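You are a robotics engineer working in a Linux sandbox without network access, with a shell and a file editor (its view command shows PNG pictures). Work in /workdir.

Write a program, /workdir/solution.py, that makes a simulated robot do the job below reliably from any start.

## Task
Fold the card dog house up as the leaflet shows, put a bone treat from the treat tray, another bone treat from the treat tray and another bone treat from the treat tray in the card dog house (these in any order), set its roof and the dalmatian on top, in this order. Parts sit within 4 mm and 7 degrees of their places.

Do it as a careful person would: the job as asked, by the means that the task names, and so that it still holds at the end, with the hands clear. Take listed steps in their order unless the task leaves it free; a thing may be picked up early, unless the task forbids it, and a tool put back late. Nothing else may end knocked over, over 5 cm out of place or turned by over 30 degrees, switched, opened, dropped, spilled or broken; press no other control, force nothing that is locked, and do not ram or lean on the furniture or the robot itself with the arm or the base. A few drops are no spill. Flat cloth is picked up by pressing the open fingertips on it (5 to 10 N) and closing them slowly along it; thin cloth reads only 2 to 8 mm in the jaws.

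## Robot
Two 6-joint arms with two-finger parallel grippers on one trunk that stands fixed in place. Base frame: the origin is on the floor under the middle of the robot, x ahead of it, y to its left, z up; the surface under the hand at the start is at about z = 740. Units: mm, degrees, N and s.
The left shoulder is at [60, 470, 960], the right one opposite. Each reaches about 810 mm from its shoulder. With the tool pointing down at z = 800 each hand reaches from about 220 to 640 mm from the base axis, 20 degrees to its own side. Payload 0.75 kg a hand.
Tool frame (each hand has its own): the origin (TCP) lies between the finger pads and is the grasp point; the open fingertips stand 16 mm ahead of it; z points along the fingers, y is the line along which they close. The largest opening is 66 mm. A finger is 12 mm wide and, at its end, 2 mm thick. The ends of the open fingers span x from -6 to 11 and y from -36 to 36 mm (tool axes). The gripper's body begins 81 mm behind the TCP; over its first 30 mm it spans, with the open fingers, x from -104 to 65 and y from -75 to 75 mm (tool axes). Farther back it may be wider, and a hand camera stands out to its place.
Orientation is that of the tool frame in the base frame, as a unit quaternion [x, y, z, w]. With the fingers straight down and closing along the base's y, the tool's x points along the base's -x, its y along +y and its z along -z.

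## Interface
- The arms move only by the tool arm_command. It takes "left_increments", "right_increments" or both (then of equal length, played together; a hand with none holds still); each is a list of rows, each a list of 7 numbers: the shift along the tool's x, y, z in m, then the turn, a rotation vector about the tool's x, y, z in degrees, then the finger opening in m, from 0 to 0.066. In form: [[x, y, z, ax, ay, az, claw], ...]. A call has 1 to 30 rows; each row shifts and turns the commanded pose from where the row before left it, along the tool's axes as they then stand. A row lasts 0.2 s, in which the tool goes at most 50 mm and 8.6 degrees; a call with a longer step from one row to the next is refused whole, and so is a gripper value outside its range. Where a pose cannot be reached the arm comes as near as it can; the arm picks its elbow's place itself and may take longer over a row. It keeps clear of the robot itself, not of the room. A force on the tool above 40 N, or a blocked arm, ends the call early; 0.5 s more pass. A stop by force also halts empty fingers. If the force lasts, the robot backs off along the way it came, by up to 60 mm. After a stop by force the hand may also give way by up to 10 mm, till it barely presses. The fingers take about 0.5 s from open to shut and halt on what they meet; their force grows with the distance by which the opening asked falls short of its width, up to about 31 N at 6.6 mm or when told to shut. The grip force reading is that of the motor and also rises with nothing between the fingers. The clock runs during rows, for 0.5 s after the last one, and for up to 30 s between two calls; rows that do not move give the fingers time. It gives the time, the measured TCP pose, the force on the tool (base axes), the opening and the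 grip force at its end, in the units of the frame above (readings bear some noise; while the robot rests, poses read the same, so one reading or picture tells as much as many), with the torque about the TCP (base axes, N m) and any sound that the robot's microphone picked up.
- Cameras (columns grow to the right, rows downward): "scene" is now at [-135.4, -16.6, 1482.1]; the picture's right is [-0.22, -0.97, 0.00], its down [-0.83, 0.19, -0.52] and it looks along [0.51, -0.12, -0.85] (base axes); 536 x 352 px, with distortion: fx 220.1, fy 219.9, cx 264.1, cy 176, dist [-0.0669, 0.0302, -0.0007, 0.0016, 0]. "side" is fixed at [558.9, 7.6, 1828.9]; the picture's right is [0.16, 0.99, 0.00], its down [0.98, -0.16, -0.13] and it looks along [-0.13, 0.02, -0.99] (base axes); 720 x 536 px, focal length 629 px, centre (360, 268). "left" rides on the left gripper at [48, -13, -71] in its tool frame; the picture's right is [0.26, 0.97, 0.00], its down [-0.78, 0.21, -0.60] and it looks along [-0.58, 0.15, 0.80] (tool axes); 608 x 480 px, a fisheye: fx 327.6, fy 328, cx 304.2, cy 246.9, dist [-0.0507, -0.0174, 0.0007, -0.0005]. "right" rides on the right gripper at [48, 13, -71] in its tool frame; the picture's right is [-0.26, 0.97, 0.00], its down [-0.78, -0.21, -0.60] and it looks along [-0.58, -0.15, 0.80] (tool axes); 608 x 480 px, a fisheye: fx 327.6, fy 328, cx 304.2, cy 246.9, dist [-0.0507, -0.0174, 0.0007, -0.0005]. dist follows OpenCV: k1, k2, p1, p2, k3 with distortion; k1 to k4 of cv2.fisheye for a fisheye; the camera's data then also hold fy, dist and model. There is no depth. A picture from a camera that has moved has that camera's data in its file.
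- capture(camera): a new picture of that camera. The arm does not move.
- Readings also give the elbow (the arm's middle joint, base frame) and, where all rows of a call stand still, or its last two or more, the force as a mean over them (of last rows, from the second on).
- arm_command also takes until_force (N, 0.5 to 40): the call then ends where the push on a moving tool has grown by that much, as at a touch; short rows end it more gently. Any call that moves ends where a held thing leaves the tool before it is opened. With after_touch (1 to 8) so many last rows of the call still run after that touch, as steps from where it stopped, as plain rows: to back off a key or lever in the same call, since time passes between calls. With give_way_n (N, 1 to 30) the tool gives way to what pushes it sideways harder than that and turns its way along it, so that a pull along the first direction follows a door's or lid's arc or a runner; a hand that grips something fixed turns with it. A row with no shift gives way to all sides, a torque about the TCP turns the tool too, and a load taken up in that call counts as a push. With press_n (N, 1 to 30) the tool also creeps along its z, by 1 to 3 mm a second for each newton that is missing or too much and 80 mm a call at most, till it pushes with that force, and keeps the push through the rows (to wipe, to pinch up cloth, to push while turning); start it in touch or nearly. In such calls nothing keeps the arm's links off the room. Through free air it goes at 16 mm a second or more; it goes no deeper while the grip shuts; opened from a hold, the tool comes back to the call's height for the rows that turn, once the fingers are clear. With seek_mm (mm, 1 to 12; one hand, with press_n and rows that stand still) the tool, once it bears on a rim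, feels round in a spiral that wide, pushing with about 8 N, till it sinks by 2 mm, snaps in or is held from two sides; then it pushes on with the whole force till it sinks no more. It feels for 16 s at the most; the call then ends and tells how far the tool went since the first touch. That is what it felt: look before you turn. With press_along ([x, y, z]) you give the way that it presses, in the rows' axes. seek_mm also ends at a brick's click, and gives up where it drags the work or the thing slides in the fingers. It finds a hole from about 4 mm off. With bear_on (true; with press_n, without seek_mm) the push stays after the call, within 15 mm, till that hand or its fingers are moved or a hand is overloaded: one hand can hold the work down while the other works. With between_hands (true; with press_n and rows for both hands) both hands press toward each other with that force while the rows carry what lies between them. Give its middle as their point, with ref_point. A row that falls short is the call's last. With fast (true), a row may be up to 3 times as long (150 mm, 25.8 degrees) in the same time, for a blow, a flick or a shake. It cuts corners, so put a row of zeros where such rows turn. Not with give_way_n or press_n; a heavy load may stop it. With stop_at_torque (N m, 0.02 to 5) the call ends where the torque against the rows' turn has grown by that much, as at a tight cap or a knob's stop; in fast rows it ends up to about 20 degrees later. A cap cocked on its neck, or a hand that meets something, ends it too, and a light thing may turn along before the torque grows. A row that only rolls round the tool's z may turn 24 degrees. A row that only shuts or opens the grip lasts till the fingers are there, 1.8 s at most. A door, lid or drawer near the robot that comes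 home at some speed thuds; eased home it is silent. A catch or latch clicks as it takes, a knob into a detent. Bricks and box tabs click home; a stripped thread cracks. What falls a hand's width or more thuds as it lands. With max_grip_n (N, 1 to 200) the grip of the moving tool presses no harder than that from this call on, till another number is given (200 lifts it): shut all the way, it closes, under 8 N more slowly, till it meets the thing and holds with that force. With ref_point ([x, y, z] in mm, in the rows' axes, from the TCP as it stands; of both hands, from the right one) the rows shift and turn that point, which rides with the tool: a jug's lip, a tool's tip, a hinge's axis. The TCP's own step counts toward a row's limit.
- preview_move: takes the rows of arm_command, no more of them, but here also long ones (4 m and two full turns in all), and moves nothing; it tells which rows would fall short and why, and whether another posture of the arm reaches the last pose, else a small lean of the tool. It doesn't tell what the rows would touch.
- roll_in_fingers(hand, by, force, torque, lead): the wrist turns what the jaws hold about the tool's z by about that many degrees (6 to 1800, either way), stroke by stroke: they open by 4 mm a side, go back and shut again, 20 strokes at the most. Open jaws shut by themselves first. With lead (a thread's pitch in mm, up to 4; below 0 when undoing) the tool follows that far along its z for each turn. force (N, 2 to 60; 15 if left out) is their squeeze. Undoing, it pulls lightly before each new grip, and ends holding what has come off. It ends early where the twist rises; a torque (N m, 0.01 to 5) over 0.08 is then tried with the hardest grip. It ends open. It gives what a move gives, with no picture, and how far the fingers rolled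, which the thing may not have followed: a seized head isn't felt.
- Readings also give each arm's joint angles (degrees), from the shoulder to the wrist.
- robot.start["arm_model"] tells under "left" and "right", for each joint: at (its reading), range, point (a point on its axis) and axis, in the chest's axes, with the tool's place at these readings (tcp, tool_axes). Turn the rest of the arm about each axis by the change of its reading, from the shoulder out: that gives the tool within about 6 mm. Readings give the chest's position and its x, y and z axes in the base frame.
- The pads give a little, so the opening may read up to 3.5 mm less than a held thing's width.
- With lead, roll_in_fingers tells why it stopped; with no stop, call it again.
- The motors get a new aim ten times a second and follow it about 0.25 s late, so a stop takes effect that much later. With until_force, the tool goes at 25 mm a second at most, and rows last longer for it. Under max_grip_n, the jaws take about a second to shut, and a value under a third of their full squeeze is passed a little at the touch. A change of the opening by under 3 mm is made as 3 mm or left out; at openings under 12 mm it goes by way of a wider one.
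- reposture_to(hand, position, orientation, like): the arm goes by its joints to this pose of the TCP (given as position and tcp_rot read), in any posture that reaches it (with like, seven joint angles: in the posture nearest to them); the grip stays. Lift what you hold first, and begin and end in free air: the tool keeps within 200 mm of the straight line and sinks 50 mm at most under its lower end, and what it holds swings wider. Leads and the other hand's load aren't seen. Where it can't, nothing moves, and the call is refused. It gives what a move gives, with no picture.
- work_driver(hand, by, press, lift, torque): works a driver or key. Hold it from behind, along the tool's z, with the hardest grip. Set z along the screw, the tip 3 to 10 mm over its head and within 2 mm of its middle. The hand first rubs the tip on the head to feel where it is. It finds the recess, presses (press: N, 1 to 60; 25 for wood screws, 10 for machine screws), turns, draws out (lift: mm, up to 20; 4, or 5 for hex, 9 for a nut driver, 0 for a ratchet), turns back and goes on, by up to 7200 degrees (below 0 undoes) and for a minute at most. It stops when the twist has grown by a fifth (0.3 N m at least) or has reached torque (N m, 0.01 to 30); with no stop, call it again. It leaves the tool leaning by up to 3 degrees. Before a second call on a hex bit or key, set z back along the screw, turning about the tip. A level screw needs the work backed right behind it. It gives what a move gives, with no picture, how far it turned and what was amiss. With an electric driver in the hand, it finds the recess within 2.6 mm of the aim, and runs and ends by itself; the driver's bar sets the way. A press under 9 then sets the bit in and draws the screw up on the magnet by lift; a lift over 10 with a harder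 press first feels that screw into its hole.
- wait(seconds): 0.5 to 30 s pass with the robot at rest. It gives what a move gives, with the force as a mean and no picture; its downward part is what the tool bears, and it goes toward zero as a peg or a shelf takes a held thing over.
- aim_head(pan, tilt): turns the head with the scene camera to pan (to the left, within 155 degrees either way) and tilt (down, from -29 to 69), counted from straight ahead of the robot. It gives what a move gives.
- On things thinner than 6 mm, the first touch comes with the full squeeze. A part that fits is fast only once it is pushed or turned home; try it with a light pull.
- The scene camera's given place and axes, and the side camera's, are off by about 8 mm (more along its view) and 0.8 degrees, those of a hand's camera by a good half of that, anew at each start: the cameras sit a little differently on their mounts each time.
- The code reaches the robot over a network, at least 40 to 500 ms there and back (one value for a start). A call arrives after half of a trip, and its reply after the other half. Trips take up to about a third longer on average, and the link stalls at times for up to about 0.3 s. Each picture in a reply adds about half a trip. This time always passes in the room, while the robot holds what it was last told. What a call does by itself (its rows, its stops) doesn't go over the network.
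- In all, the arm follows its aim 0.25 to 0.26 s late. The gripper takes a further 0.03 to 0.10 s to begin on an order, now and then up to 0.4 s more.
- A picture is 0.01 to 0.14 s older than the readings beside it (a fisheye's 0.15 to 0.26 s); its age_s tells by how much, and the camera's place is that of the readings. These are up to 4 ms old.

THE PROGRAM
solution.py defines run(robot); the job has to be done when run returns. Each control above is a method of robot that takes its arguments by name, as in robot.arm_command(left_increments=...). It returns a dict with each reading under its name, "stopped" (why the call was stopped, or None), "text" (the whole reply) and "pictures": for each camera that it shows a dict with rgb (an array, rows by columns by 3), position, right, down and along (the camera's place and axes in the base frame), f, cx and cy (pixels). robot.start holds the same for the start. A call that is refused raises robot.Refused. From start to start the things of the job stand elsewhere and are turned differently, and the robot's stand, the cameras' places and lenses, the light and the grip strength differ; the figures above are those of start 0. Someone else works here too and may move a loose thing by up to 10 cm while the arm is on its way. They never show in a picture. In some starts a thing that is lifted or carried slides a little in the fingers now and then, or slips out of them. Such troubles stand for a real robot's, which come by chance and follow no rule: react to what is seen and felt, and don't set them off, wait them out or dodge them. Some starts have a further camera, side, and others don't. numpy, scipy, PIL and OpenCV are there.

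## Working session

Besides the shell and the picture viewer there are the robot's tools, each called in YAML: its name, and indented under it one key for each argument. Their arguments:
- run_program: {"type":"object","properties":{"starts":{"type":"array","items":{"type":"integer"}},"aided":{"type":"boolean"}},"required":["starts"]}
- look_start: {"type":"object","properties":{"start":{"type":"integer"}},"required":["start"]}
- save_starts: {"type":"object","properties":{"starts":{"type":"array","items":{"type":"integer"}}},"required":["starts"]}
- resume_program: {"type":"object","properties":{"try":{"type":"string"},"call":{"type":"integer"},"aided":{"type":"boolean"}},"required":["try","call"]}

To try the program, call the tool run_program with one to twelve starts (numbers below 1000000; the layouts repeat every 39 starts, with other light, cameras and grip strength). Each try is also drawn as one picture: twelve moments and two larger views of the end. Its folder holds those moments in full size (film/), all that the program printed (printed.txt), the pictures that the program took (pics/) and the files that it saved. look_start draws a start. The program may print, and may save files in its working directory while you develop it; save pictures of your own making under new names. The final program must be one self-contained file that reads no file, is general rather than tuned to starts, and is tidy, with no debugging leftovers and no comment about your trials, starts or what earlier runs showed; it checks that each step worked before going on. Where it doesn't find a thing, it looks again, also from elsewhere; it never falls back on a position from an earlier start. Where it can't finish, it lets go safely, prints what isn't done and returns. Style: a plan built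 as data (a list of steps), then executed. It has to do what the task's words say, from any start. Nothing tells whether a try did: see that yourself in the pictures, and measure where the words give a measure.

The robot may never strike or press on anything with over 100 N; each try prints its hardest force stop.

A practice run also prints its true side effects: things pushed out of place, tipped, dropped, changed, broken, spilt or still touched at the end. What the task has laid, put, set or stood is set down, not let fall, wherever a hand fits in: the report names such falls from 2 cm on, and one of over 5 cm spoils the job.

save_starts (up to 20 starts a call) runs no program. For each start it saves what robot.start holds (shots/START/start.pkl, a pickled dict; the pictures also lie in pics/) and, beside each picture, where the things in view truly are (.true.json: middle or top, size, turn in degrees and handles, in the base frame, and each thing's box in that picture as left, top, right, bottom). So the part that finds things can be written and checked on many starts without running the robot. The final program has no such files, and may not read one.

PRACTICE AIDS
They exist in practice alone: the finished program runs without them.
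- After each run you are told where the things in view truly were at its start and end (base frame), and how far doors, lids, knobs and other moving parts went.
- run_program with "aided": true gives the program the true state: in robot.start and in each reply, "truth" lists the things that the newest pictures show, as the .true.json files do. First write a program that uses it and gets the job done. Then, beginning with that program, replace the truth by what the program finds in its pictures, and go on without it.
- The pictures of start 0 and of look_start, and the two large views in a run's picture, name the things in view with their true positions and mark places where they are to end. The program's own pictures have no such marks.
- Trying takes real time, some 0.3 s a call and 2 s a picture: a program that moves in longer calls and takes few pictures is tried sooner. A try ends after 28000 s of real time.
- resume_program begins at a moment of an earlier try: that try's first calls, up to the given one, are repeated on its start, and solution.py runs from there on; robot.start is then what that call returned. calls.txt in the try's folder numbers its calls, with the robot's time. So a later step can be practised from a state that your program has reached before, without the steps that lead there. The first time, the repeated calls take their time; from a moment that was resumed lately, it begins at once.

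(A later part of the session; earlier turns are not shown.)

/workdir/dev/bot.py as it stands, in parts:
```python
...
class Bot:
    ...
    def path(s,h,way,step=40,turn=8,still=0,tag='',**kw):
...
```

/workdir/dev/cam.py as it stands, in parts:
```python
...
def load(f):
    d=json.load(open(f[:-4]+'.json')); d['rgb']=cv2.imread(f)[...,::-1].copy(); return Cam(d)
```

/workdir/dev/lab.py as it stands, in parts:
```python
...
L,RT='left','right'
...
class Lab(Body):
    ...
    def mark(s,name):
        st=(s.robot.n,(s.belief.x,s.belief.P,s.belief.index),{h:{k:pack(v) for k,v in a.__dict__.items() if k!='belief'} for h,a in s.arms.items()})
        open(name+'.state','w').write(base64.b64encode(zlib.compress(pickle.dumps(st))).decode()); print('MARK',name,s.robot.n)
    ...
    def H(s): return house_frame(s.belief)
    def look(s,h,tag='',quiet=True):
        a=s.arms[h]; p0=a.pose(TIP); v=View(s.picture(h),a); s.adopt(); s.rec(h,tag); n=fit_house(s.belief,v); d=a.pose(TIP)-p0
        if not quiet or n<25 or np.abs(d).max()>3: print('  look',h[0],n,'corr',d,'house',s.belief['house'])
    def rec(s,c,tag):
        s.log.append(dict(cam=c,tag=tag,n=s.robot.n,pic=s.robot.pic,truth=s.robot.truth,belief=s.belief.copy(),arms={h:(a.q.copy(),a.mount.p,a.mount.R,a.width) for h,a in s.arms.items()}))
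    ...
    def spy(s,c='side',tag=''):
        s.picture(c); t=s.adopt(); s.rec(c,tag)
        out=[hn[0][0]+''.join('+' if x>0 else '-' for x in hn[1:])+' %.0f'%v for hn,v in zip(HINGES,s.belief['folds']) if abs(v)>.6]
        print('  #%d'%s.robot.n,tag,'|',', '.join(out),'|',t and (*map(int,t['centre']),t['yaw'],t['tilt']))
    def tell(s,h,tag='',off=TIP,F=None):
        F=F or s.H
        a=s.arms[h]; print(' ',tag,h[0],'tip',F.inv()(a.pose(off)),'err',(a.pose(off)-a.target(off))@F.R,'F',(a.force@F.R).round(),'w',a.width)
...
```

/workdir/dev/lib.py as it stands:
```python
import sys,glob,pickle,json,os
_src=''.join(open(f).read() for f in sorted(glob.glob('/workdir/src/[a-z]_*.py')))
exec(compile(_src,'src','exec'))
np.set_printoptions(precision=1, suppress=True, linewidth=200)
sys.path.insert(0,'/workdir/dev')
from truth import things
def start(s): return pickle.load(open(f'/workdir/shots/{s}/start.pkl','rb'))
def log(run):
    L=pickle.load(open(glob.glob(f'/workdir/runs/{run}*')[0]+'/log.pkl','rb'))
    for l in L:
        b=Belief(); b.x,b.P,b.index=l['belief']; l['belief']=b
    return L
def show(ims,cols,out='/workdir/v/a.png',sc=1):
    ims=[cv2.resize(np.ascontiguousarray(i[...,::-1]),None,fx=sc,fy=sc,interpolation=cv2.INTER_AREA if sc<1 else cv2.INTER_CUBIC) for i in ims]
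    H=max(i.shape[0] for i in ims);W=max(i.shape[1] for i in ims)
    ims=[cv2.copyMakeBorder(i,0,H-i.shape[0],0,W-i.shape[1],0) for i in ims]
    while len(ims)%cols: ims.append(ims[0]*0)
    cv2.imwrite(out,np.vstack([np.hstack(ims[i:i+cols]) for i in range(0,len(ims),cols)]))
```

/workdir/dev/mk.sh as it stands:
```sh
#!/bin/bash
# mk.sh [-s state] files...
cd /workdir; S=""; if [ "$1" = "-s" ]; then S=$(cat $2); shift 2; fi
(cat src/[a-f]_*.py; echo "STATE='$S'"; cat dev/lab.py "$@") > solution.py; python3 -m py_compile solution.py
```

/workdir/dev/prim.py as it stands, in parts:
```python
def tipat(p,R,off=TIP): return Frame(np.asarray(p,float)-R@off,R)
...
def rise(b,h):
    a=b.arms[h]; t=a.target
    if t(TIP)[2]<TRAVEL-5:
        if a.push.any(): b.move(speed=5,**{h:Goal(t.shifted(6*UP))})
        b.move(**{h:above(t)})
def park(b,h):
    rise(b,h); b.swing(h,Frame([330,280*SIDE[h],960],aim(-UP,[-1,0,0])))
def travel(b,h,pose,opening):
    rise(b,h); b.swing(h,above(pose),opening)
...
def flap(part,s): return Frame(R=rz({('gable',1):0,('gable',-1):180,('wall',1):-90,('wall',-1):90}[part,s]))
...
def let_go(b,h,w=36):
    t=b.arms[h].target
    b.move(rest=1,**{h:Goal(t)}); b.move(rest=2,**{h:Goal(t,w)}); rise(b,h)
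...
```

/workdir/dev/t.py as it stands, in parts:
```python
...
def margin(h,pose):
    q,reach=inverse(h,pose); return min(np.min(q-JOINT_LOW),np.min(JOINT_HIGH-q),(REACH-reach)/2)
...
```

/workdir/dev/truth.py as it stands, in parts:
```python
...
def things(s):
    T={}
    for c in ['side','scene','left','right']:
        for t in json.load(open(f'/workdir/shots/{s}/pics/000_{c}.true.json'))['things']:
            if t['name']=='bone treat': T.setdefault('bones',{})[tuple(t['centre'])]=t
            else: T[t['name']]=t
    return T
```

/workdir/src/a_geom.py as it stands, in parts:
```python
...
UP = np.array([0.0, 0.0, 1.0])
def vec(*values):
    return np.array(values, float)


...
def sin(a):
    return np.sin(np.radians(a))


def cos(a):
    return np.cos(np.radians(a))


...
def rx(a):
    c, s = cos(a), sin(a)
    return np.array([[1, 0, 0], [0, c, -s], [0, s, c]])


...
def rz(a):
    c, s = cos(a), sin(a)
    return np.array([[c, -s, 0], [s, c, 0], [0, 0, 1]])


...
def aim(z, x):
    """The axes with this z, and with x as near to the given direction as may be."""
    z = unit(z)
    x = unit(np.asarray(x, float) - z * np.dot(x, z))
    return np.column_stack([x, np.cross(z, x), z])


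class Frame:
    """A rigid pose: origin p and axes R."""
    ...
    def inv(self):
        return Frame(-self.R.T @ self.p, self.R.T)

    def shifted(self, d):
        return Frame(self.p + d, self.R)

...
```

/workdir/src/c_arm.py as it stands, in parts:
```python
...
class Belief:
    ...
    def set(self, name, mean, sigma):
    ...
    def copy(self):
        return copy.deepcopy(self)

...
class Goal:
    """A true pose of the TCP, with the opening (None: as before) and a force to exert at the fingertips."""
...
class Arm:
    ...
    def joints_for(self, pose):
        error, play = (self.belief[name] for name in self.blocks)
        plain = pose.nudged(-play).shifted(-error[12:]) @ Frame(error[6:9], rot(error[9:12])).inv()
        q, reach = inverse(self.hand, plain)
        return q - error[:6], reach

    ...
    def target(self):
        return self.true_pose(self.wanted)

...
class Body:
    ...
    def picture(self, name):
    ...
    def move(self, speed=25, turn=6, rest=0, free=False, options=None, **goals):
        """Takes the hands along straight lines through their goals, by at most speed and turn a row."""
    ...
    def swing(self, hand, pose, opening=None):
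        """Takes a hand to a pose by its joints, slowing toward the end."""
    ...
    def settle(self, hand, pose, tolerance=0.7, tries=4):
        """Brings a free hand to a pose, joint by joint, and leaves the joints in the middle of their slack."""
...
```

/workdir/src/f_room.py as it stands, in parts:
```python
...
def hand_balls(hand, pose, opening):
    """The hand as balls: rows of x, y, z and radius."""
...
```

View /workdir/v/a.png

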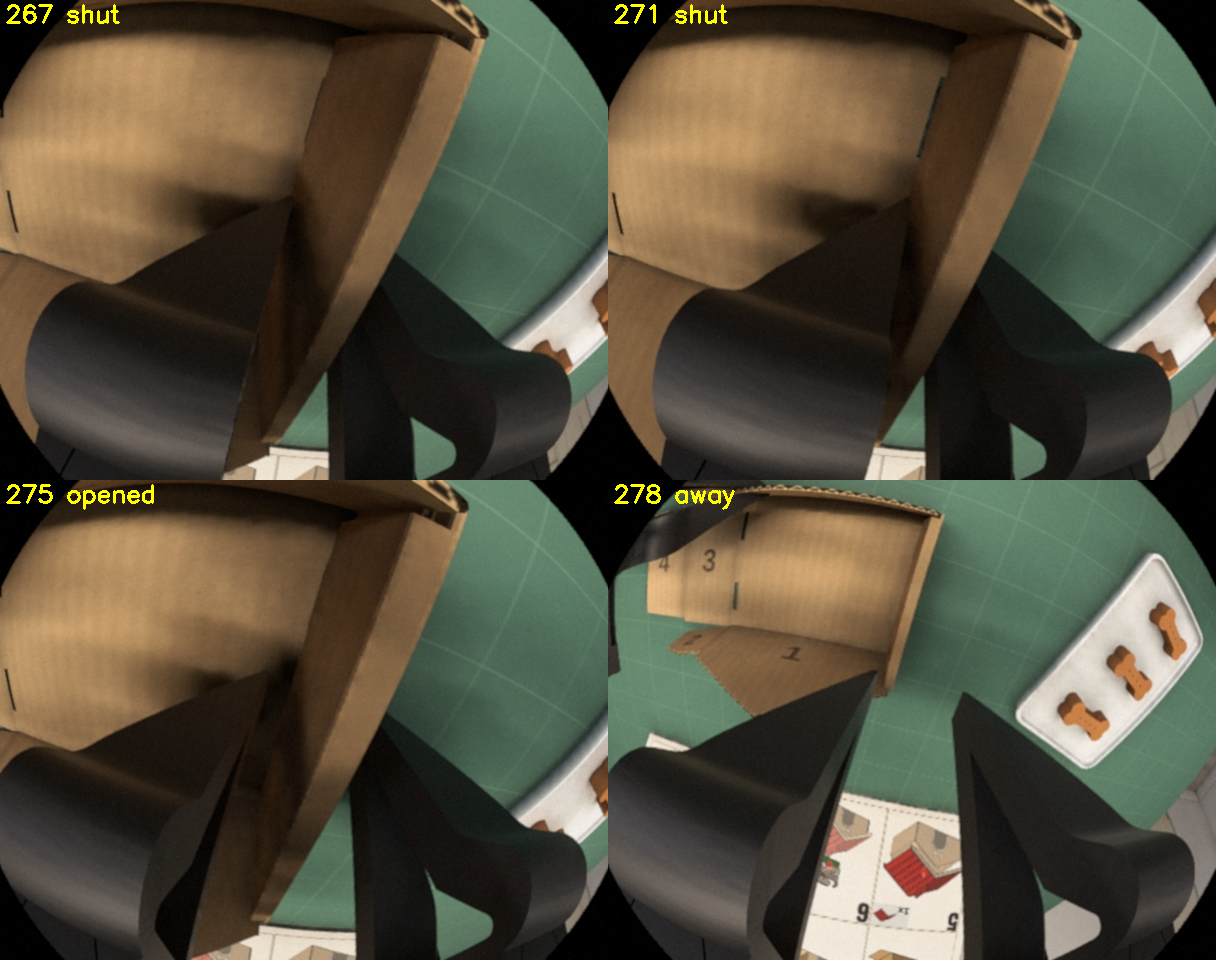

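```bash
cd /workdir; cat > dev/e12.py <<'E'
def trial(b):
    s=1; h=L; Ff=lambda:b.H@flap('wall',s); F=Ff()
    R=aim(-UP,vec(0,-1,0))
    P=lambda z:Ff()@tipat([0,66.5,z],R)
    travel(b,h,P(60),50); b.look(h,quiet=False)
    b.move(free=True,left=P(72)); b.look(h,quiet=False)
    b.settle(h,P(59))
    for f in (3,6,10,15):
        b.move(speed=2,rest=3,left=Goal(P(53),None,-f*UP)); b.tell(h,'press',F=Ff()); print([k for k in b.reply if k not in b.robot.start]); b.spy(h,'press')
    b.robot.wait(seconds=8)
    rise(b,h); b.spy(h,'away'); b.robot.wait(seconds=15); b.spy(h,'later')
    let_go(b,RT); b.robot.wait(seconds=15); b.spy(h,'free');  b.mark('w')
E
dev/mk.sh -s runs/026_start6/w.state dev/prim.py dev/e12.py
```

```text
(no output)
```

resume_program:
  try: "026_start6"
  call: 278
  aided: true

```text
start 6: the program ran to its end; ended at 672 s after 26 calls; force stops 0; side effects: none; picture: runs/027_start6/film.png
truly, at the start (base frame, mm): card dog house middle [345.0, 31.0, 741.0], turned 165.0 degrees; bone treat middle [438.0, 262.0, 753.0], turned -100.0 degrees; card dog house inside top [344.0, 27.0, 742.0], turned 165.0 degrees; bone treat middle [322.0, 306.0, 753.0], turned -114.0 degrees; bone treat middle [380.0, 284.0, 753.0], turned -107.0 degrees; red dog house roof middle [438.0, -321.0, 792.0], turned -23.0 degrees; stamped dalmatian middle [289.0, -365.0, 804.0], turned -99.0 degrees; card dog house back gable middle [319.0, -63.0, 741.0], turned to -0.0 degrees (shut 90.0, open 0.0); treat tray middle [380.0, 284.0, 746.0], turned -107.0 degrees; card dog house left back ear middle [413.0, -71.0, 741.0], turned to 0.0 degrees (shut 90.0, open 0.0); card dog house front gable middle [371.0, 125.0, 741.0], turned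 to -0.0 degrees (shut 90.0, open 0.0); card dog house right front ear middle [277.0, 134.0, 741.0], turned to 0.0 degrees (shut 90.0, open 0.0); card dog house right back ear middle [234.0, -22.0, 741.0], turned to 0.0 degrees (shut 90.0, open 0.0); card dog house left front ear middle [456.0, 84.0, 741.0], turned to -0.0 degrees (shut 90.0, open 0.0); card dog house left outer wall middle [439.0, 5.0, 741.0], turned to 0.0 degrees (shut 90.0, open 0.0); card dog house left wall top middle [466.0, -2.0, 741.0], turned to -0.0 degrees (shut 90.0, open 0.0)
truly, at the end (base frame, mm): card dog house middle [390.0, 11.0, 741.0], turned 92.0 degrees; bone treat middle [438.0, 263.0, 753.0], turned -100.0 degrees; card dog house inside top [386.0, 11.0, 742.0], turned 92.0 degrees; bone treat middle [322.0, 307.0, 753.0], turned -114.0 degrees; bone treat middle [380.0, 285.0, 753.0], turned -107.0 degrees; red dog house roof middle [438.0, -321.0, 792.0], turned -23.0 degrees; stamped dalmatian middle [289.0, -365.0, 804.0], turned -99.0 degrees; card dog house right wall top middle [387.0, 80.0, 793.0], turned to 92.2 degrees (shut 90.0, open 0.0); card dog house back gable middle [334.0, 9.0, 783.0], turned to 89.8 degrees (shut 90.0, open 0.0); card dog house right inner wall middle [387.0, 78.0, 767.0], turned to 88.2 degrees (shut 90.0, open 0.0); card dog house right outer wall middle [387.0, 82.0, 767.0], turned to 89.5 degrees (shut 90.0, open 0.0); card dog house left back ear middle [332.0, -83.0, 765.0], turned to -13.3 degrees (shut 90.0, open 0.0); card dog house right back ear middle [355.0, 79.0, 766.0], turned to 89.5 degrees (shut 90.0, open 0.0); card dog house front gable middle [446.0, 13.0, 783.0], turned to 89.5 degrees (shut 90.0, open 0.0); card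 dog house left outer wall middle [394.0, -86.0, 741.0], turned to 0.7 degrees (shut 90.0, open 0.0); card dog house left front ear middle [455.0, -79.0, 765.0], turned to -12.7 degrees (shut 90.0, open 0.0)
truly, parts that move: card dog house back gable turns from 90 (shut) to 0 (open) degrees: -0 at the start, -0 to 90.6 on the way, 89.8 at the end; card dog house left back ear turns from 90 (shut) to 0 (open) degrees: 0 at the start, -13.3 to 0 on the way, -13.3 at the end; card dog house front gable turns from 90 (shut) to 0 (open) degrees: -0 at the start, -0 to 90.1 on the way, 89.5 at the end; card dog house right front ear turns from 90 (shut) to 0 (open) degrees: 0 at the start, 0 to 89.7 on the way, 89.5 at the end; card dog house right back ear turns from 90 (shut) to 0 (open) degrees: 0 at the start, 0 to 89.9 on the way, 89.5 at the end; card dog house left front ear turns from 90 (shut) to 0 (open) degrees: -0 at the start, -12.8 to -0 on the way, -12.7 at the end; card dog house left outer wall turns from 90 (shut) to 0 (open) degrees: 0 at the start, 0 to 0.8 on the way, 0.7 at the end; card dog house left wall top turns from 90 (shut) to 0 (open) degrees: -0 at the start, -0 to 0.4 on the way, 0.4 at the end
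  look l 46 corr [-0.2 -0.8 -1.4] house [390.1  13.2  92.1]
  look l 43 corr [ 0.1 -0.1  0.5] house [390.1  13.3  92.2]
   SOUND ['heard: click, click'] ['heard']
  press l tip [ 0.5 67.7 52.2] err [ 0.5  1.1 -0.7] F [-1.  1.  5.] w 50.3
['left_mean force', 'right_mean force', "left joints allow a turn about the tool's z of", 'heard']
  #287 press | g- 90, g+ 90, e-- -13, e-+ -13, e+- 90, e++ 90, o- 1, o+ 89, t+ 88, i+ 91 | (390, 12, 741, 92.0, 0)
  press l tip [ 0.4 67.3 52.1] err [ 0.4  0.7 -0.9] F [ 1. -1.  9.] w 50.3
['left_mean force', 'right_mean force', "left joints allow a turn about the tool's z of"]
  #289 press | g- 90, g+ 90, e-- -13, e-+ -13, e+- 90, e++ 90, o- 1, o+ 90, t+ 89, i+ 91 | (390, 12, 741, 92.0, 0)
  press l tip [ 0.6 67.  52. ] err [ 0.6  0.5 -1. ] F [ 2. -4. 17.] w 50.3
['left_mean force', 'right_mean force', "left joints allow a turn about the tool's z of"]
  #291 press | g- 90, g+ 90, e-- -13, e-+ -13, e+- 90, e++ 90, o- 1, o+ 90, t+ 91, i+ 90 | (390, 12, 741, 92.0, 0)
  press l tip [ 0.6 67.1 52. ] err [ 0.7  0.6 -0.9] F [ 2. -2. 22.] w 50.3
['left_mean force', 'right_mean force', "left joints allow a turn about the tool's z of"]
  #293 press | g- 90, g+ 90, e-- -13, e-+ -13, e+- 90, e++ 90, o- 1, o+ 90, t+ 92, i+ 89 | (390, 12, 741, 92.0, 0)
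  #297 away | g- 90, g+ 90, e-- -13, e-+ -13, e+- 90, e++ 90, o- 1, o+ 90, t+ 92, i+ 88 | (390, 13, 741, 93.0, 0)
  #299 later | g- 90, g+ 90, e-- -13, e-+ -13, e+- 90, e++ 90, o- 1, o+ 90, t+ 92, i+ 88 | (390, 13, 741, 93.0, 0)
  #304 free | g- 90, g+ 90, e-- -13, e-+ -13, e+- 90, e++ 90, o- 1, o+ 90, t+ 92, i+ 88 | (390, 11, 741, 92.0, 0)
MARK w 304
```

```bash
cd /workdir; cat dev/truth.py; python3 - <<'E'
import json
T=json.load(open('shots/6/pics/000_side.true.json')) if __import__('os').path.exists('shots/6/pics/000_side.true.json') else json.load(open('shots/6/pics/000_scene.true.json'))
T=T if isinstance(T,list) else T.get('things',T)
for t in T:
    if not t['name'].startswith('card dog house '): print(t)
E
cd dev; python3 - <<'E'
from lib import *
for s in range(39):
    T=things(s); T=T if isinstance(T,list) else list(T.values())
    d={}
    for t in T: d.setdefault(t['name'],t)
    f=lambda n:'%4.0f %4.0f %4.0f'%(*d[n].get('centre',d[n].get('top'))[:2],d[n]['yaw']) if n in d else ' '*14
    if s==0: print(list(d))
    print(s,'H',f('card dog house'),'| T',f('treat tray'),'| B',f('roof holder'),'| R',f('red dog house roof'),'| D',f('stamped dalmatian'),'| side' if 'side' in start(s)['pictures'] else '')
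E
```

```text
import json,numpy as np
def things(s):
    T={}
    for c in ['side','scene','left','right']:
        for t in json.load(open(f'/workdir/shots/{s}/pics/000_{c}.true.json'))['things']:
            if t['name']=='bone treat': T.setdefault('bones',{})[tuple(t['centre'])]=t
            else: T[t['name']]=t
    return T
{'name': 'card dog house', 'centre': [345.0, 31.0, 741.0], 'size': [141.0, 112.0, 2.0], 'yaw': 165.0, 'tilt': 0, 'foot_top_z': [740.0, 742.0], 'box': [292, 265, 368, 348]}
{'name': 'bone treat', 'centre': [438.0, 262.0, 753.0], 'size': [53.0, 25.0, 17.0], 'yaw': -100.0, 'tilt': 0, 'foot_top_z': [745.0, 762.0], 'box': [191, 255, 222, 273]}
{'name': 'bone treat', 'centre': [322.0, 306.0, 753.0], 'size': [53.0, 25.0, 17.0], 'yaw': -114.0, 'tilt': 0, 'foot_top_z': [745.0, 762.0], 'box': [166, 313, 198, 336]}
{'name': 'bone treat', 'centre': [380.0, 284.0, 753.0], 'size': [53.0, 25.0, 17.0], 'yaw': -107.0, 'tilt': 0, 'foot_top_z': [745.0, 762.0], 'box': [178, 284, 210, 304]}
{'name': 'red dog house roof', 'centre': [438.0, -321.0, 792.0], 'size': [164.0, 127.0, 88.0], 'yaw': -23.0, 'tilt': 5, 'foot_top_z': [740.0, 844.0], 'box': [468, 202, 555, 296]}
{'name': 'stamped dalmatian', 'centre': [289.0, -365.0, 804.0], 'size': [70.0, 2.0, 96.0], 'yaw': -99.0, 'tilt': 1, 'foot_top_z': [755.0, 853.0], 'box': [531, 303, 579, 320]}
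{'name': 'treat tray', 'centre': [380.0, 284.0, 746.0], 'size': [130.0, 210.0, 12.0], 'yaw': -107.0, 'tilt': 0, 'foot_top_z': [740.0, 752.0], 'box': [145, 238, 243, 355]}Traceback (most recent call last):
  File "<stdin>", line 5, in <module>
KeyError: 'name'
```

View /workdir/runs/027_start6/film.png

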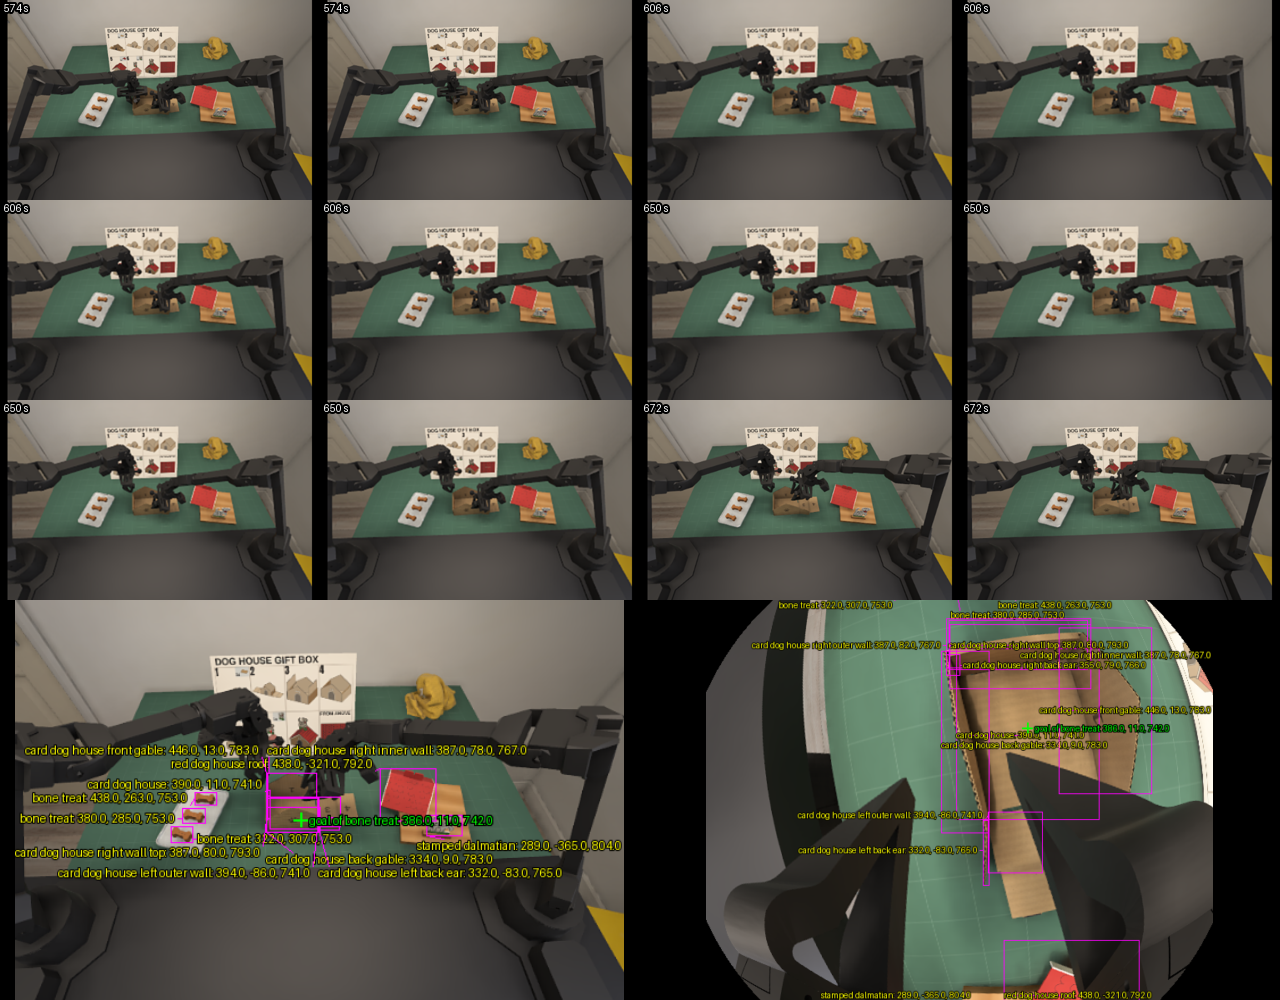

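```bash
cd /workdir/dev; python3 - <<'E'
from lib import *
for s in range(39):
    d=things(s)
    f=lambda n:'%4.0f %4.0f %4.0f'%(*d[n].get('centre',d[n].get('top'))[:2],d[n]['yaw']) if n in d else ' '*14
    g=lambda n:'z%3.0f t%d'%(d[n]['centre'][2],d[n]['tilt']) if n in d else ''
    if s==0: print([k for k in d if not k.startswith('card dog house ')])
    print('%2d'%s,'H',f('card dog house'),'| T',f('treat tray'),'| B',f('roof holder'),'| R',f('red dog house roof'),g('red dog house roof'),'| D',f('stamped dalmatian'),g('stamped dalmatian'))
E
```

```text
['card dog house', 'bones', 'red dog house roof', 'stamped dalmatian', 'treat tray']
 0 H  463   38  120 | T  492  379   75 | B                | R  518 -329 -129 z792 t7 | D  379 -254  -85 z804 t1
 1 H  448  -68  -53 | T                | B                | R  476 -308   70 z792 t5 | D  301 -401  -84 z804 t1
 2 H  391  -10  -81 | T                | B                | R  429 -374  140 z792 t6 | D  276 -347  -93 z804 t1
 3 H  400  -55 -105 | T                | B                | R  448 -415 -133 z792 t7 | D  323 -319 -115 z804 t1
 4 H  423   74  125 | T  413  415 -137 | B                | R  516 -292 -137 z795 t8 | D  392 -310  -76 z804 t1
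 5 H  404   29  -48 | T                | B  392 -297  -84 | R  442 -257   85 z792 t6 | D  315 -306  -84 z804 t1
 6 H  345   31  165 | T  380  284 -107 | B                | R  438 -321  -23 z792 t5 | D  289 -365  -99 z804 t1
 7 H  447   -9  -66 | T  467  312   -5 | B                | R  492 -358 -161 z792 t6 | D  311 -387  -96 z804 t1
 8 H  439  -51  -65 | T  363  260  -80 | B                | R  430 -391  115 z796 t3 | D  288 -403  -80 z804 t1
 9 H  397   18  -54 | T  360  390 -112 | B                | R  492 -246  120 z792 t6 | D  334 -348  -76 z804 t1
10 H  449   29  -60 | T  518  279  -11 | B                | R  527 -285    2 z792 t6 | D  331 -338  -96 z804 t1
11 H  457  -97  -87 | T                | B                | R  501 -333  -81 z792 t5 | D  302 -422  -92 z804 t1
12 H  416   70   91 | T                | B                | R  510 -283  104 z792 t6 | D  399 -272  -76 z804 t1
13 H  290  -76  150 | T  433  263 -150 | B                | R  403 -289   56 z793 t6 | D  277 -328 -106 z804 t1
14 H  373  110 -167 | T  374  416   68 | B                | R  425 -210   21 z792 t6 | D  281 -297  -97 z804 t1
15 H  304  -84 -128 | T                | B  354 -369  -86 | R  418 -344   18 z792 t6 | D  276 -376  -86 z804 t1
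16 H  450  -76  -92 | T                | B                | R  415 -364   29 z796 t3 | D  290 -385  -95 z804 t1
17 H  349    1  -80 | T  369  333   84 | B                | R  453 -329  105 z792 t7 | D  268 -360  -93 z804 t1
18 H  452  109  -85 | T  297  455  170 | B                | R  401 -202   82 z792 t5 | D  281 -192 -121 z804 t1
19 H  469  -37  -59 | T  371  280 -164 | B                | R  488 -305   69 z792 t6 | D  351 -399  -89 z804 t1
20 H  426  144  -55 | T  344  462   66 | B                | R  470 -292   91 z792 t6 | D  298 -247  -78 z804 t1
21 H  449  -22  -26 | T                | B                | R  543 -301  -98 z792 t6 | D  453 -387  -88 z804 t1
22 H  373   66  -76 | T                | B                | R  447 -196   46 z793 t6 | D  294 -216 -111 z804 t1
23 H  446   55 -112 | T  471  357  101 | B                | R  436 -319  -84 z792 t7 | D  283 -298 -110 z804 t1
24 H  368  122  103 | T  368  392   80 | B                | R  433 -268  165 z792 t6 | D  280 -270  -73 z804 t1
25 H  439   36   62 | T                | B  469 -376  -80 | R  511 -438  123 z792 t6 | D  392 -390  -80 z804 t1
26 H  487  -17  -82 | T  327  280 -179 | B                | R  481 -359  172 z792 t6 | D  318 -358 -109 z804 t1
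27 H  452   44 -109 | T  357  357  159 | B                | R  450 -313  -24 z796 t3 | D  311 -345  -69 z804 t1
28 H  330  157  -85 | T  389  459  165 | B  357 -219  -66 | R  429 -165  -78 z792 t4 | D  286 -251  -66 z804 t1
29 H  373   45  -87 | T  374  382   35 | B                | R  401 -271 -178 z792 t4 | D  281 -331  -96 z804 t1
30 H  395  -55   28 | T                | B                | R  457 -481   96 z792 t6 | D  295 -465  -71 z804 t1
31 H  426   81 -125 | T  441  376  -66 | B                | R  450 -263   52 z792 t6 | D  321 -334  -78 z804 t1
32 H  484    0   69 | T  405  284   -1 | B                | R  551 -364 -125 z792 t7 | D  409 -290  -99 z804 t1
33 H  468  -48  -80 | T                | B                | R  507 -370 -116 z792 t7 | D  346 -326  -92 z804 t1
34 H  416   54   71 | T                | B  367 -256  -98 | R  403 -358   92 z792 t6 | D  289 -245  -98 z804 t1
35 H  360  113 -121 | T  310  372    0 | B                | R  362 -205  -84 z792 t6 | D  288 -323  -60 z804 t1
36 H  497  -21  -66 | T  461  305  -60 | B                | R  504 -407  -72 z792 t6 | D  395 -355  -88 z804 t1
37 H  346  -52 -100 | T  479  288 -102 | B                | R  447 -308   73 z796 t3 | D  320 -332  -89 z804 t1
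38 H  436   31 -108 | T  339  308 -177 | B                | R  480 -380  -14 z792 t6 | D  303 -394  -95 z804 t1
```

```bash
cd /workdir; cat > dev/e13.py <<'E'
def view_from(b,h,target,az,el,dist,tag):
    a=b.arms[h]; d=vec(cos(el)*cos(az),cos(el)*sin(az),sin(el))
    best=None
    for roll in range(0,360,15):
        C=Frame(target+dist*d,aim(-d,[0.01,0.02,1] if el<80 else [1,0,0])@rz(roll))
        C=C@Frame(R=rx(-14))
        P=C@a.mount.inv()
        low=hand_balls(h,P,66); z=(low[:,2]-low[:,3]).min()
        m=min(a.margin(P),20)+min(z-875,0)*3-abs(a.joints_for(P)[0][3])/20
        if best is None or m>best[0]: best=(m,P,z)
    print(tag,best[0],best[2])
    if a.margin(best[1])<0 or best[2]<862: return
    b.move(**{h:a.target.shifted((1000-a.target.p[2])*UP*(a.target.p[2]<1000)*.5)}); b.swing(h,best[1],66); b.robot.wait(seconds=.5); b.picture(h); b.rec(h,tag)
def trial(b):
    park(b,L)
    T={t['name']:t for t in b.robot.truth}
    R=vec(438,-321,830); D=vec(289,-365,805)
    for az,el,dist in ((0,89,170),(-113,55,170),(67,55,170),(157,55,170),(-23,55,170),(-160,45,200)): view_from(b,RT,R,az,el,dist,'roof %d %d'%(az,el))
    for az,el,dist in ((0,89,190),(-9,60,190),(171,60,190),(-60,55,190),(120,55,190)): view_from(b,RT,D,az,el,dist,'dog %d %d'%(az,el))
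    park(b,RT)
E
dev/mk.sh -s runs/027_start6/w.state dev/prim.py dev/e13.py
```

```text
(no output)
```

resume_program:
  try: "027_start6"
  call: 304
  aided: true

```text
start 6: the program ran to its end; ended at 763 s after 46 calls; force stops 0; side effects: none; picture: runs/028_start6/film.png
truly, at the start (base frame, mm): card dog house middle [345.0, 31.0, 741.0], turned 165.0 degrees; bone treat middle [438.0, 262.0, 753.0], turned -100.0 degrees; card dog house inside top [344.0, 27.0, 742.0], turned 165.0 degrees; bone treat middle [322.0, 306.0, 753.0], turned -114.0 degrees; bone treat middle [380.0, 284.0, 753.0], turned -107.0 degrees; red dog house roof middle [438.0, -321.0, 792.0], turned -23.0 degrees; stamped dalmatian middle [289.0, -365.0, 804.0], turned -99.0 degrees; card dog house back gable middle [319.0, -63.0, 741.0], turned to -0.0 degrees (shut 90.0, open 0.0); treat tray middle [380.0, 284.0, 746.0], turned -107.0 degrees; card dog house left back ear middle [413.0, -71.0, 741.0], turned to 0.0 degrees (shut 90.0, open 0.0); card dog house front gable middle [371.0, 125.0, 741.0], turned to -0.0 degrees (shut 90.0, open 0.0); card dog house right front ear middle [277.0, 134.0, 741.0], turned to 0.0 degrees (shut 90.0, open 0.0); card dog house right back ear middle [234.0, -22.0, 741.0], turned to 0.0 degrees (shut 90.0, open 0.0); card dog house left front ear middle [456.0, 84.0, 741.0], turned to -0.0 degrees (shut 90.0, open 0.0); card dog house left outer wall middle [439.0, 5.0, 741.0], turned to 0.0 degrees (shut 90.0, open 0.0); card dog house left wall top middle [466.0, -2.0, 741.0], turned to -0.0 degrees (shut 90.0, open 0.0)
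truly, at the end (base frame, mm): card dog house middle [390.0, 11.0, 741.0], turned 92.0 degrees; bone treat middle [438.0, 263.0, 753.0], turned -100.0 degrees; card dog house inside top [386.0, 11.0, 742.0], turned 92.0 degrees; bone treat middle [322.0, 307.0, 753.0], turned -114.0 degrees; bone treat middle [380.0, 285.0, 753.0], turned -107.0 degrees; red dog house roof middle [438.0, -321.0, 792.0], turned -23.0 degrees; stamped dalmatian middle [289.0, -365.0, 804.0], turned -99.0 degrees; treat tray middle [380.0, 285.0, 746.0], turned -107.0 degrees; roof holder middle [366.0, -377.0, 754.0], turned -99.0 degrees; card dog house left inner wall middle [396.0, -142.0, 742.0], turned to 0.2 degrees (shut 90.0, open 0.0); card dog house right wall top middle [387.0, 80.0, 793.0], turned to 92.2 degrees (shut 90.0, open 0.0); card dog house left back ear middle [332.0, -83.0, 765.0], turned to -13.3 degrees (shut 90.0, open 0.0); card dog house left wall top middle [395.0, -114.0, 742.0], turned to 0.4 degrees (shut 90.0, open 0.0); card dog house right outer wall middle [387.0, 82.0, 767.0], turned to 89.5 degrees (shut 90.0, open 0.0); card dog house right inner wall middle [387.0, 78.0, 767.0], turned to 88.2 degrees (shut 90.0, open 0.0); card dog house right front ear middle [419.0, 81.0, 766.0], turned to 89.5 degrees (shut 90.0, open 0.0)
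truly, parts that move: card dog house back gable turns from 90 (shut) to 0 (open) degrees: -0 at the start, -0 to 89.8 on the way, 89.8 at the end; card dog house left back ear turns from 90 (shut) to 0 (open) degrees: 0 at the start, -13.3 to 0 on the way, -13.3 at the end; card dog house front gable turns from 90 (shut) to 0 (open) degrees: -0 at the start, -0 to 89.6 on the way, 89.5 at the end; card dog house right front ear turns from 90 (shut) to 0 (open) degrees: 0 at the start, 0 to 89.7 on the way, 89.5 at the end; card dog house right back ear turns from 90 (shut) to 0 (open) degrees: 0 at the start, 0 to 89.7 on the way, 89.5 at the end; card dog house left front ear turns from 90 (shut) to 0 (open) degrees: -0 at the start, -12.7 to -0 on the way, -12.7 at the end; card dog house left outer wall turns from 90 (shut) to 0 (open) degrees: 0 at the start, 0 to 0.7 on the way, 0.7 at the end; card dog house left wall top turns from 90 (shut) to 0 (open) degrees: -0 at the start, -0 to 0.4 on the way, 0.4 at the end
roof 0 89 19.94354859657316 904.4894615622112
roof -113 55 19.59751765066455 887.0954330147606
roof 67 55 19.97349818724752 891.8242379365898
roof 157 55 19.812242210846296 888.5602141414439
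roof -23 55 19.87171623779187 893.0279847598223
roof -160 45 19.930814388811086 913.3294141006085
dog 0 89 19.99032081106874 899.4864154653391
dog -9 60 19.997959562987514 894.6756254352666
dog 171 60 19.985267527631514 896.4232764225471
dog -60 55 19.443280266507312 884.5824717798612
dog 120 55 19.44749564051403 887.5453334892626
```

```bash
cd /workdir/dev; python3 - <<'E'
from lib import *
L=log('028')
print([(l['n'],l['tag']) for l in L])
ims=[]
for l in L:
    im=l['pic']['rgb'][:380,60:548].copy(); cv2.putText(im,l['tag'],(5,22),0,0.7,(255,255,0),2); ims.append(im)
show(ims[:6],3,'/workdir/v/a.png'); show(ims[6:],3,'/workdir/v/b.png')
seen=set()
for l in L:
    for t in l['truth']:
        if t['name'] not in seen and not t['name'].startswith('card'): seen.add(t['name']); print(t)
E
```

```text
[(309, 'roof 0 89'), (313, 'roof -113 55'), (317, 'roof 67 55'), (321, 'roof 157 55'), (325, 'roof -23 55'), (329, 'roof -160 45'), (333, 'dog 0 89'), (337, 'dog -9 60'), (341, 'dog 171 60'), (345, 'dog -60 55'), (349, 'dog 120 55')]
{'name': 'bone treat', 'centre': [438.0, 263.0, 753.0], 'size': [53.0, 25.0, 17.0], 'yaw': -100.0, 'tilt': 0, 'foot_top_z': [745.0, 762.0]}
{'name': 'red dog house roof', 'centre': [438.0, -321.0, 792.0], 'size': [164.0, 127.0, 88.0], 'yaw': -23.0, 'tilt': 5, 'foot_top_z': [740.0, 844.0]}
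{'name': 'stamped dalmatian', 'centre': [289.0, -365.0, 804.0], 'size': [70.0, 2.0, 96.0], 'yaw': -99.0, 'tilt': 1, 'foot_top_z': [755.0, 853.0]}
{'name': 'roof holder', 'centre': [366.0, -377.0, 754.0], 'size': [186.0, 210.0, 28.0], 'yaw': -99.0, 'tilt': 0, 'foot_top_z': [740.0, 768.0]}
{'name': 'treat tray', 'centre': [380.0, 285.0, 746.0], 'size': [130.0, 210.0, 12.0], 'yaw': -107.0, 'tilt': 0, 'foot_top_z': [740.0, 752.0]}
```

View /workdir/v/a.png

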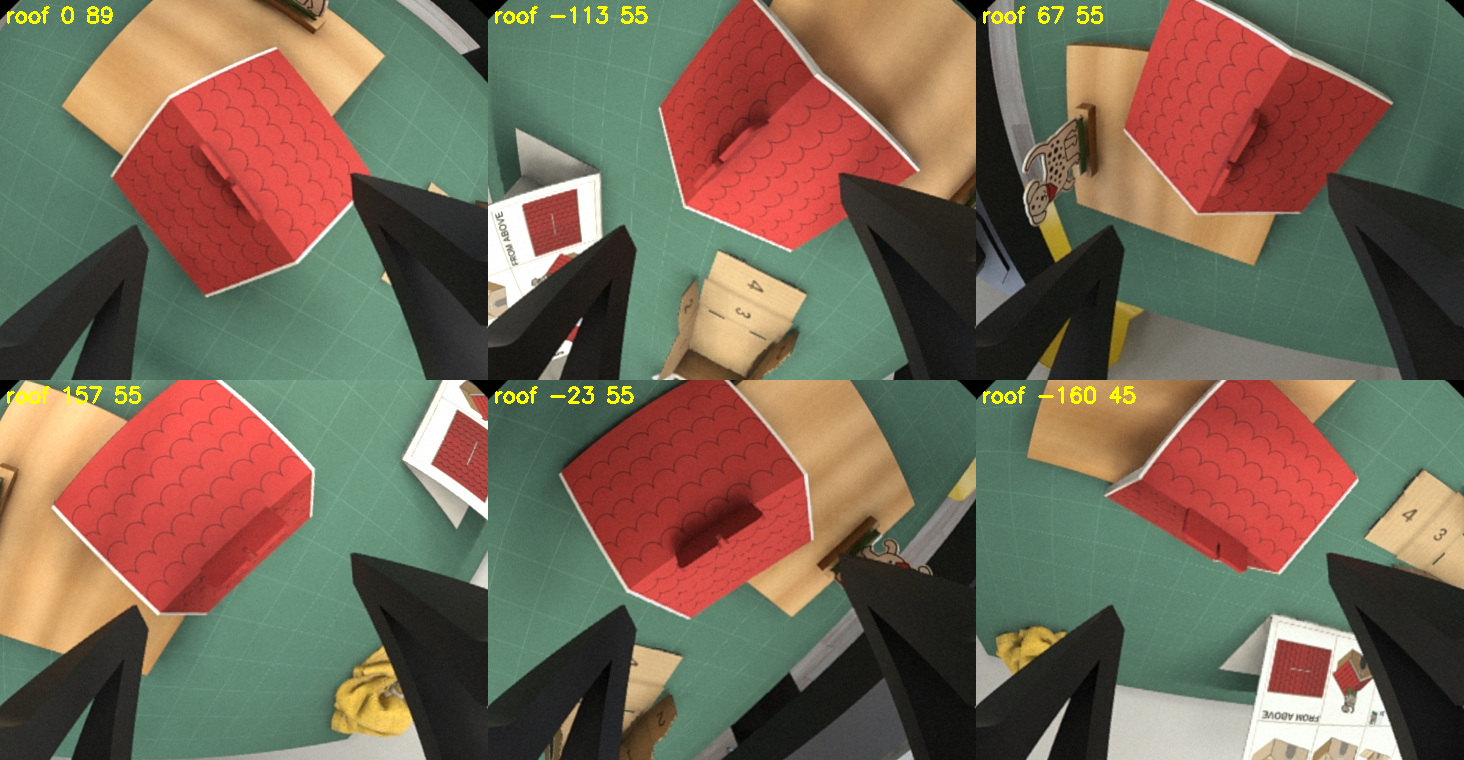

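View /workdir/v/b.png

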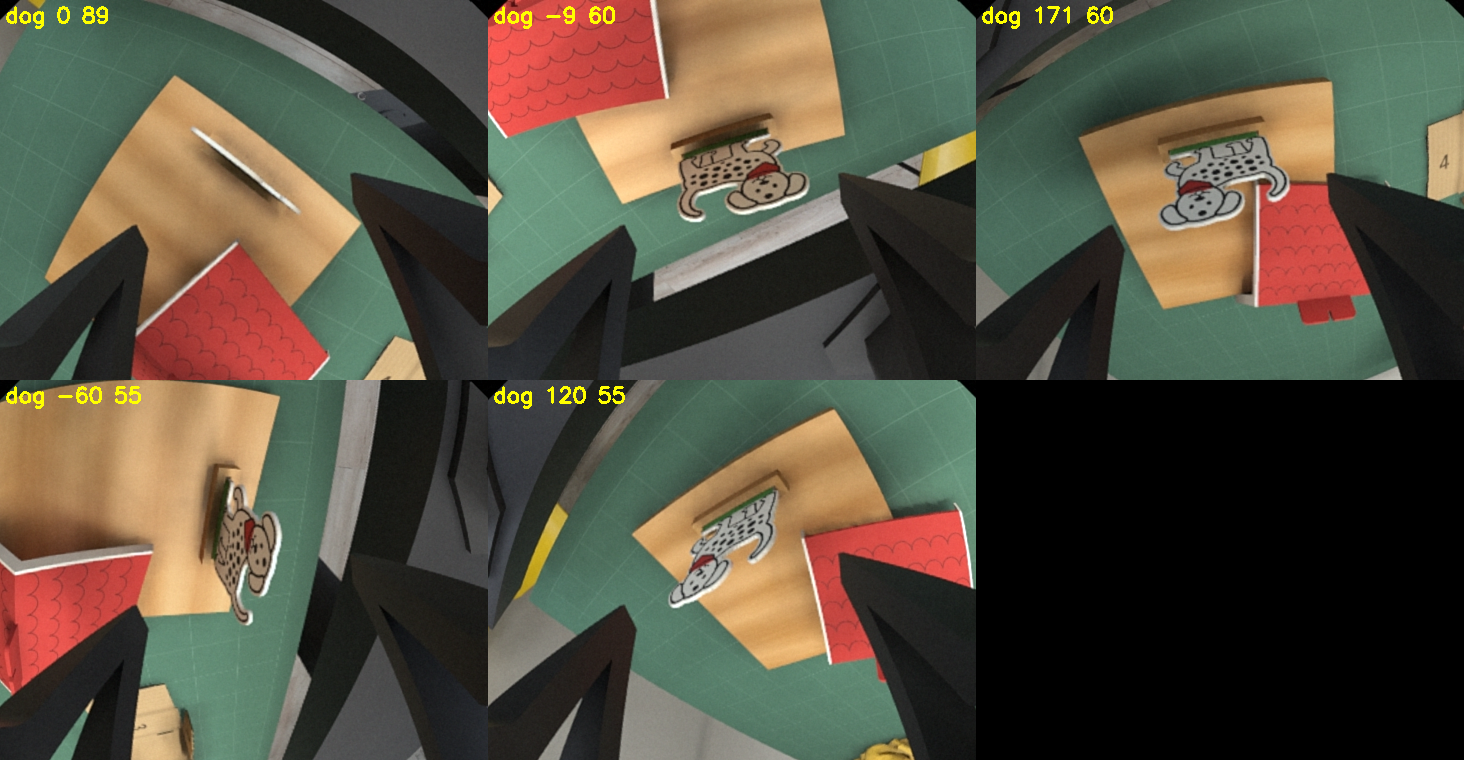

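```bash
cd /workdir/dev; python3 - <<'E'
from lib import *
L={l['n']:l for l in log('028')}
def crop(n,x,y,w=110,h=80,s=5):
    im=L[n]['pic']['rgb'][y-h//2:y+h//2,60+x-w//2:60+x+w//2]
    im=(255*(im/255.)**.7).astype(np.uint8)
    return cv2.resize(im,None,fx=s,fy=s,interpolation=cv2.INTER_CUBIC)
show([crop(309,230,180,110,100,4),crop(321,245,170,110,100,4),crop(325,232,155,110,100,4),crop(329,238,155,110,100,4),crop(341,352,305,55,50,8),crop(341,280,290,110,100,4)],3)
E
```

```text
(no output)
```

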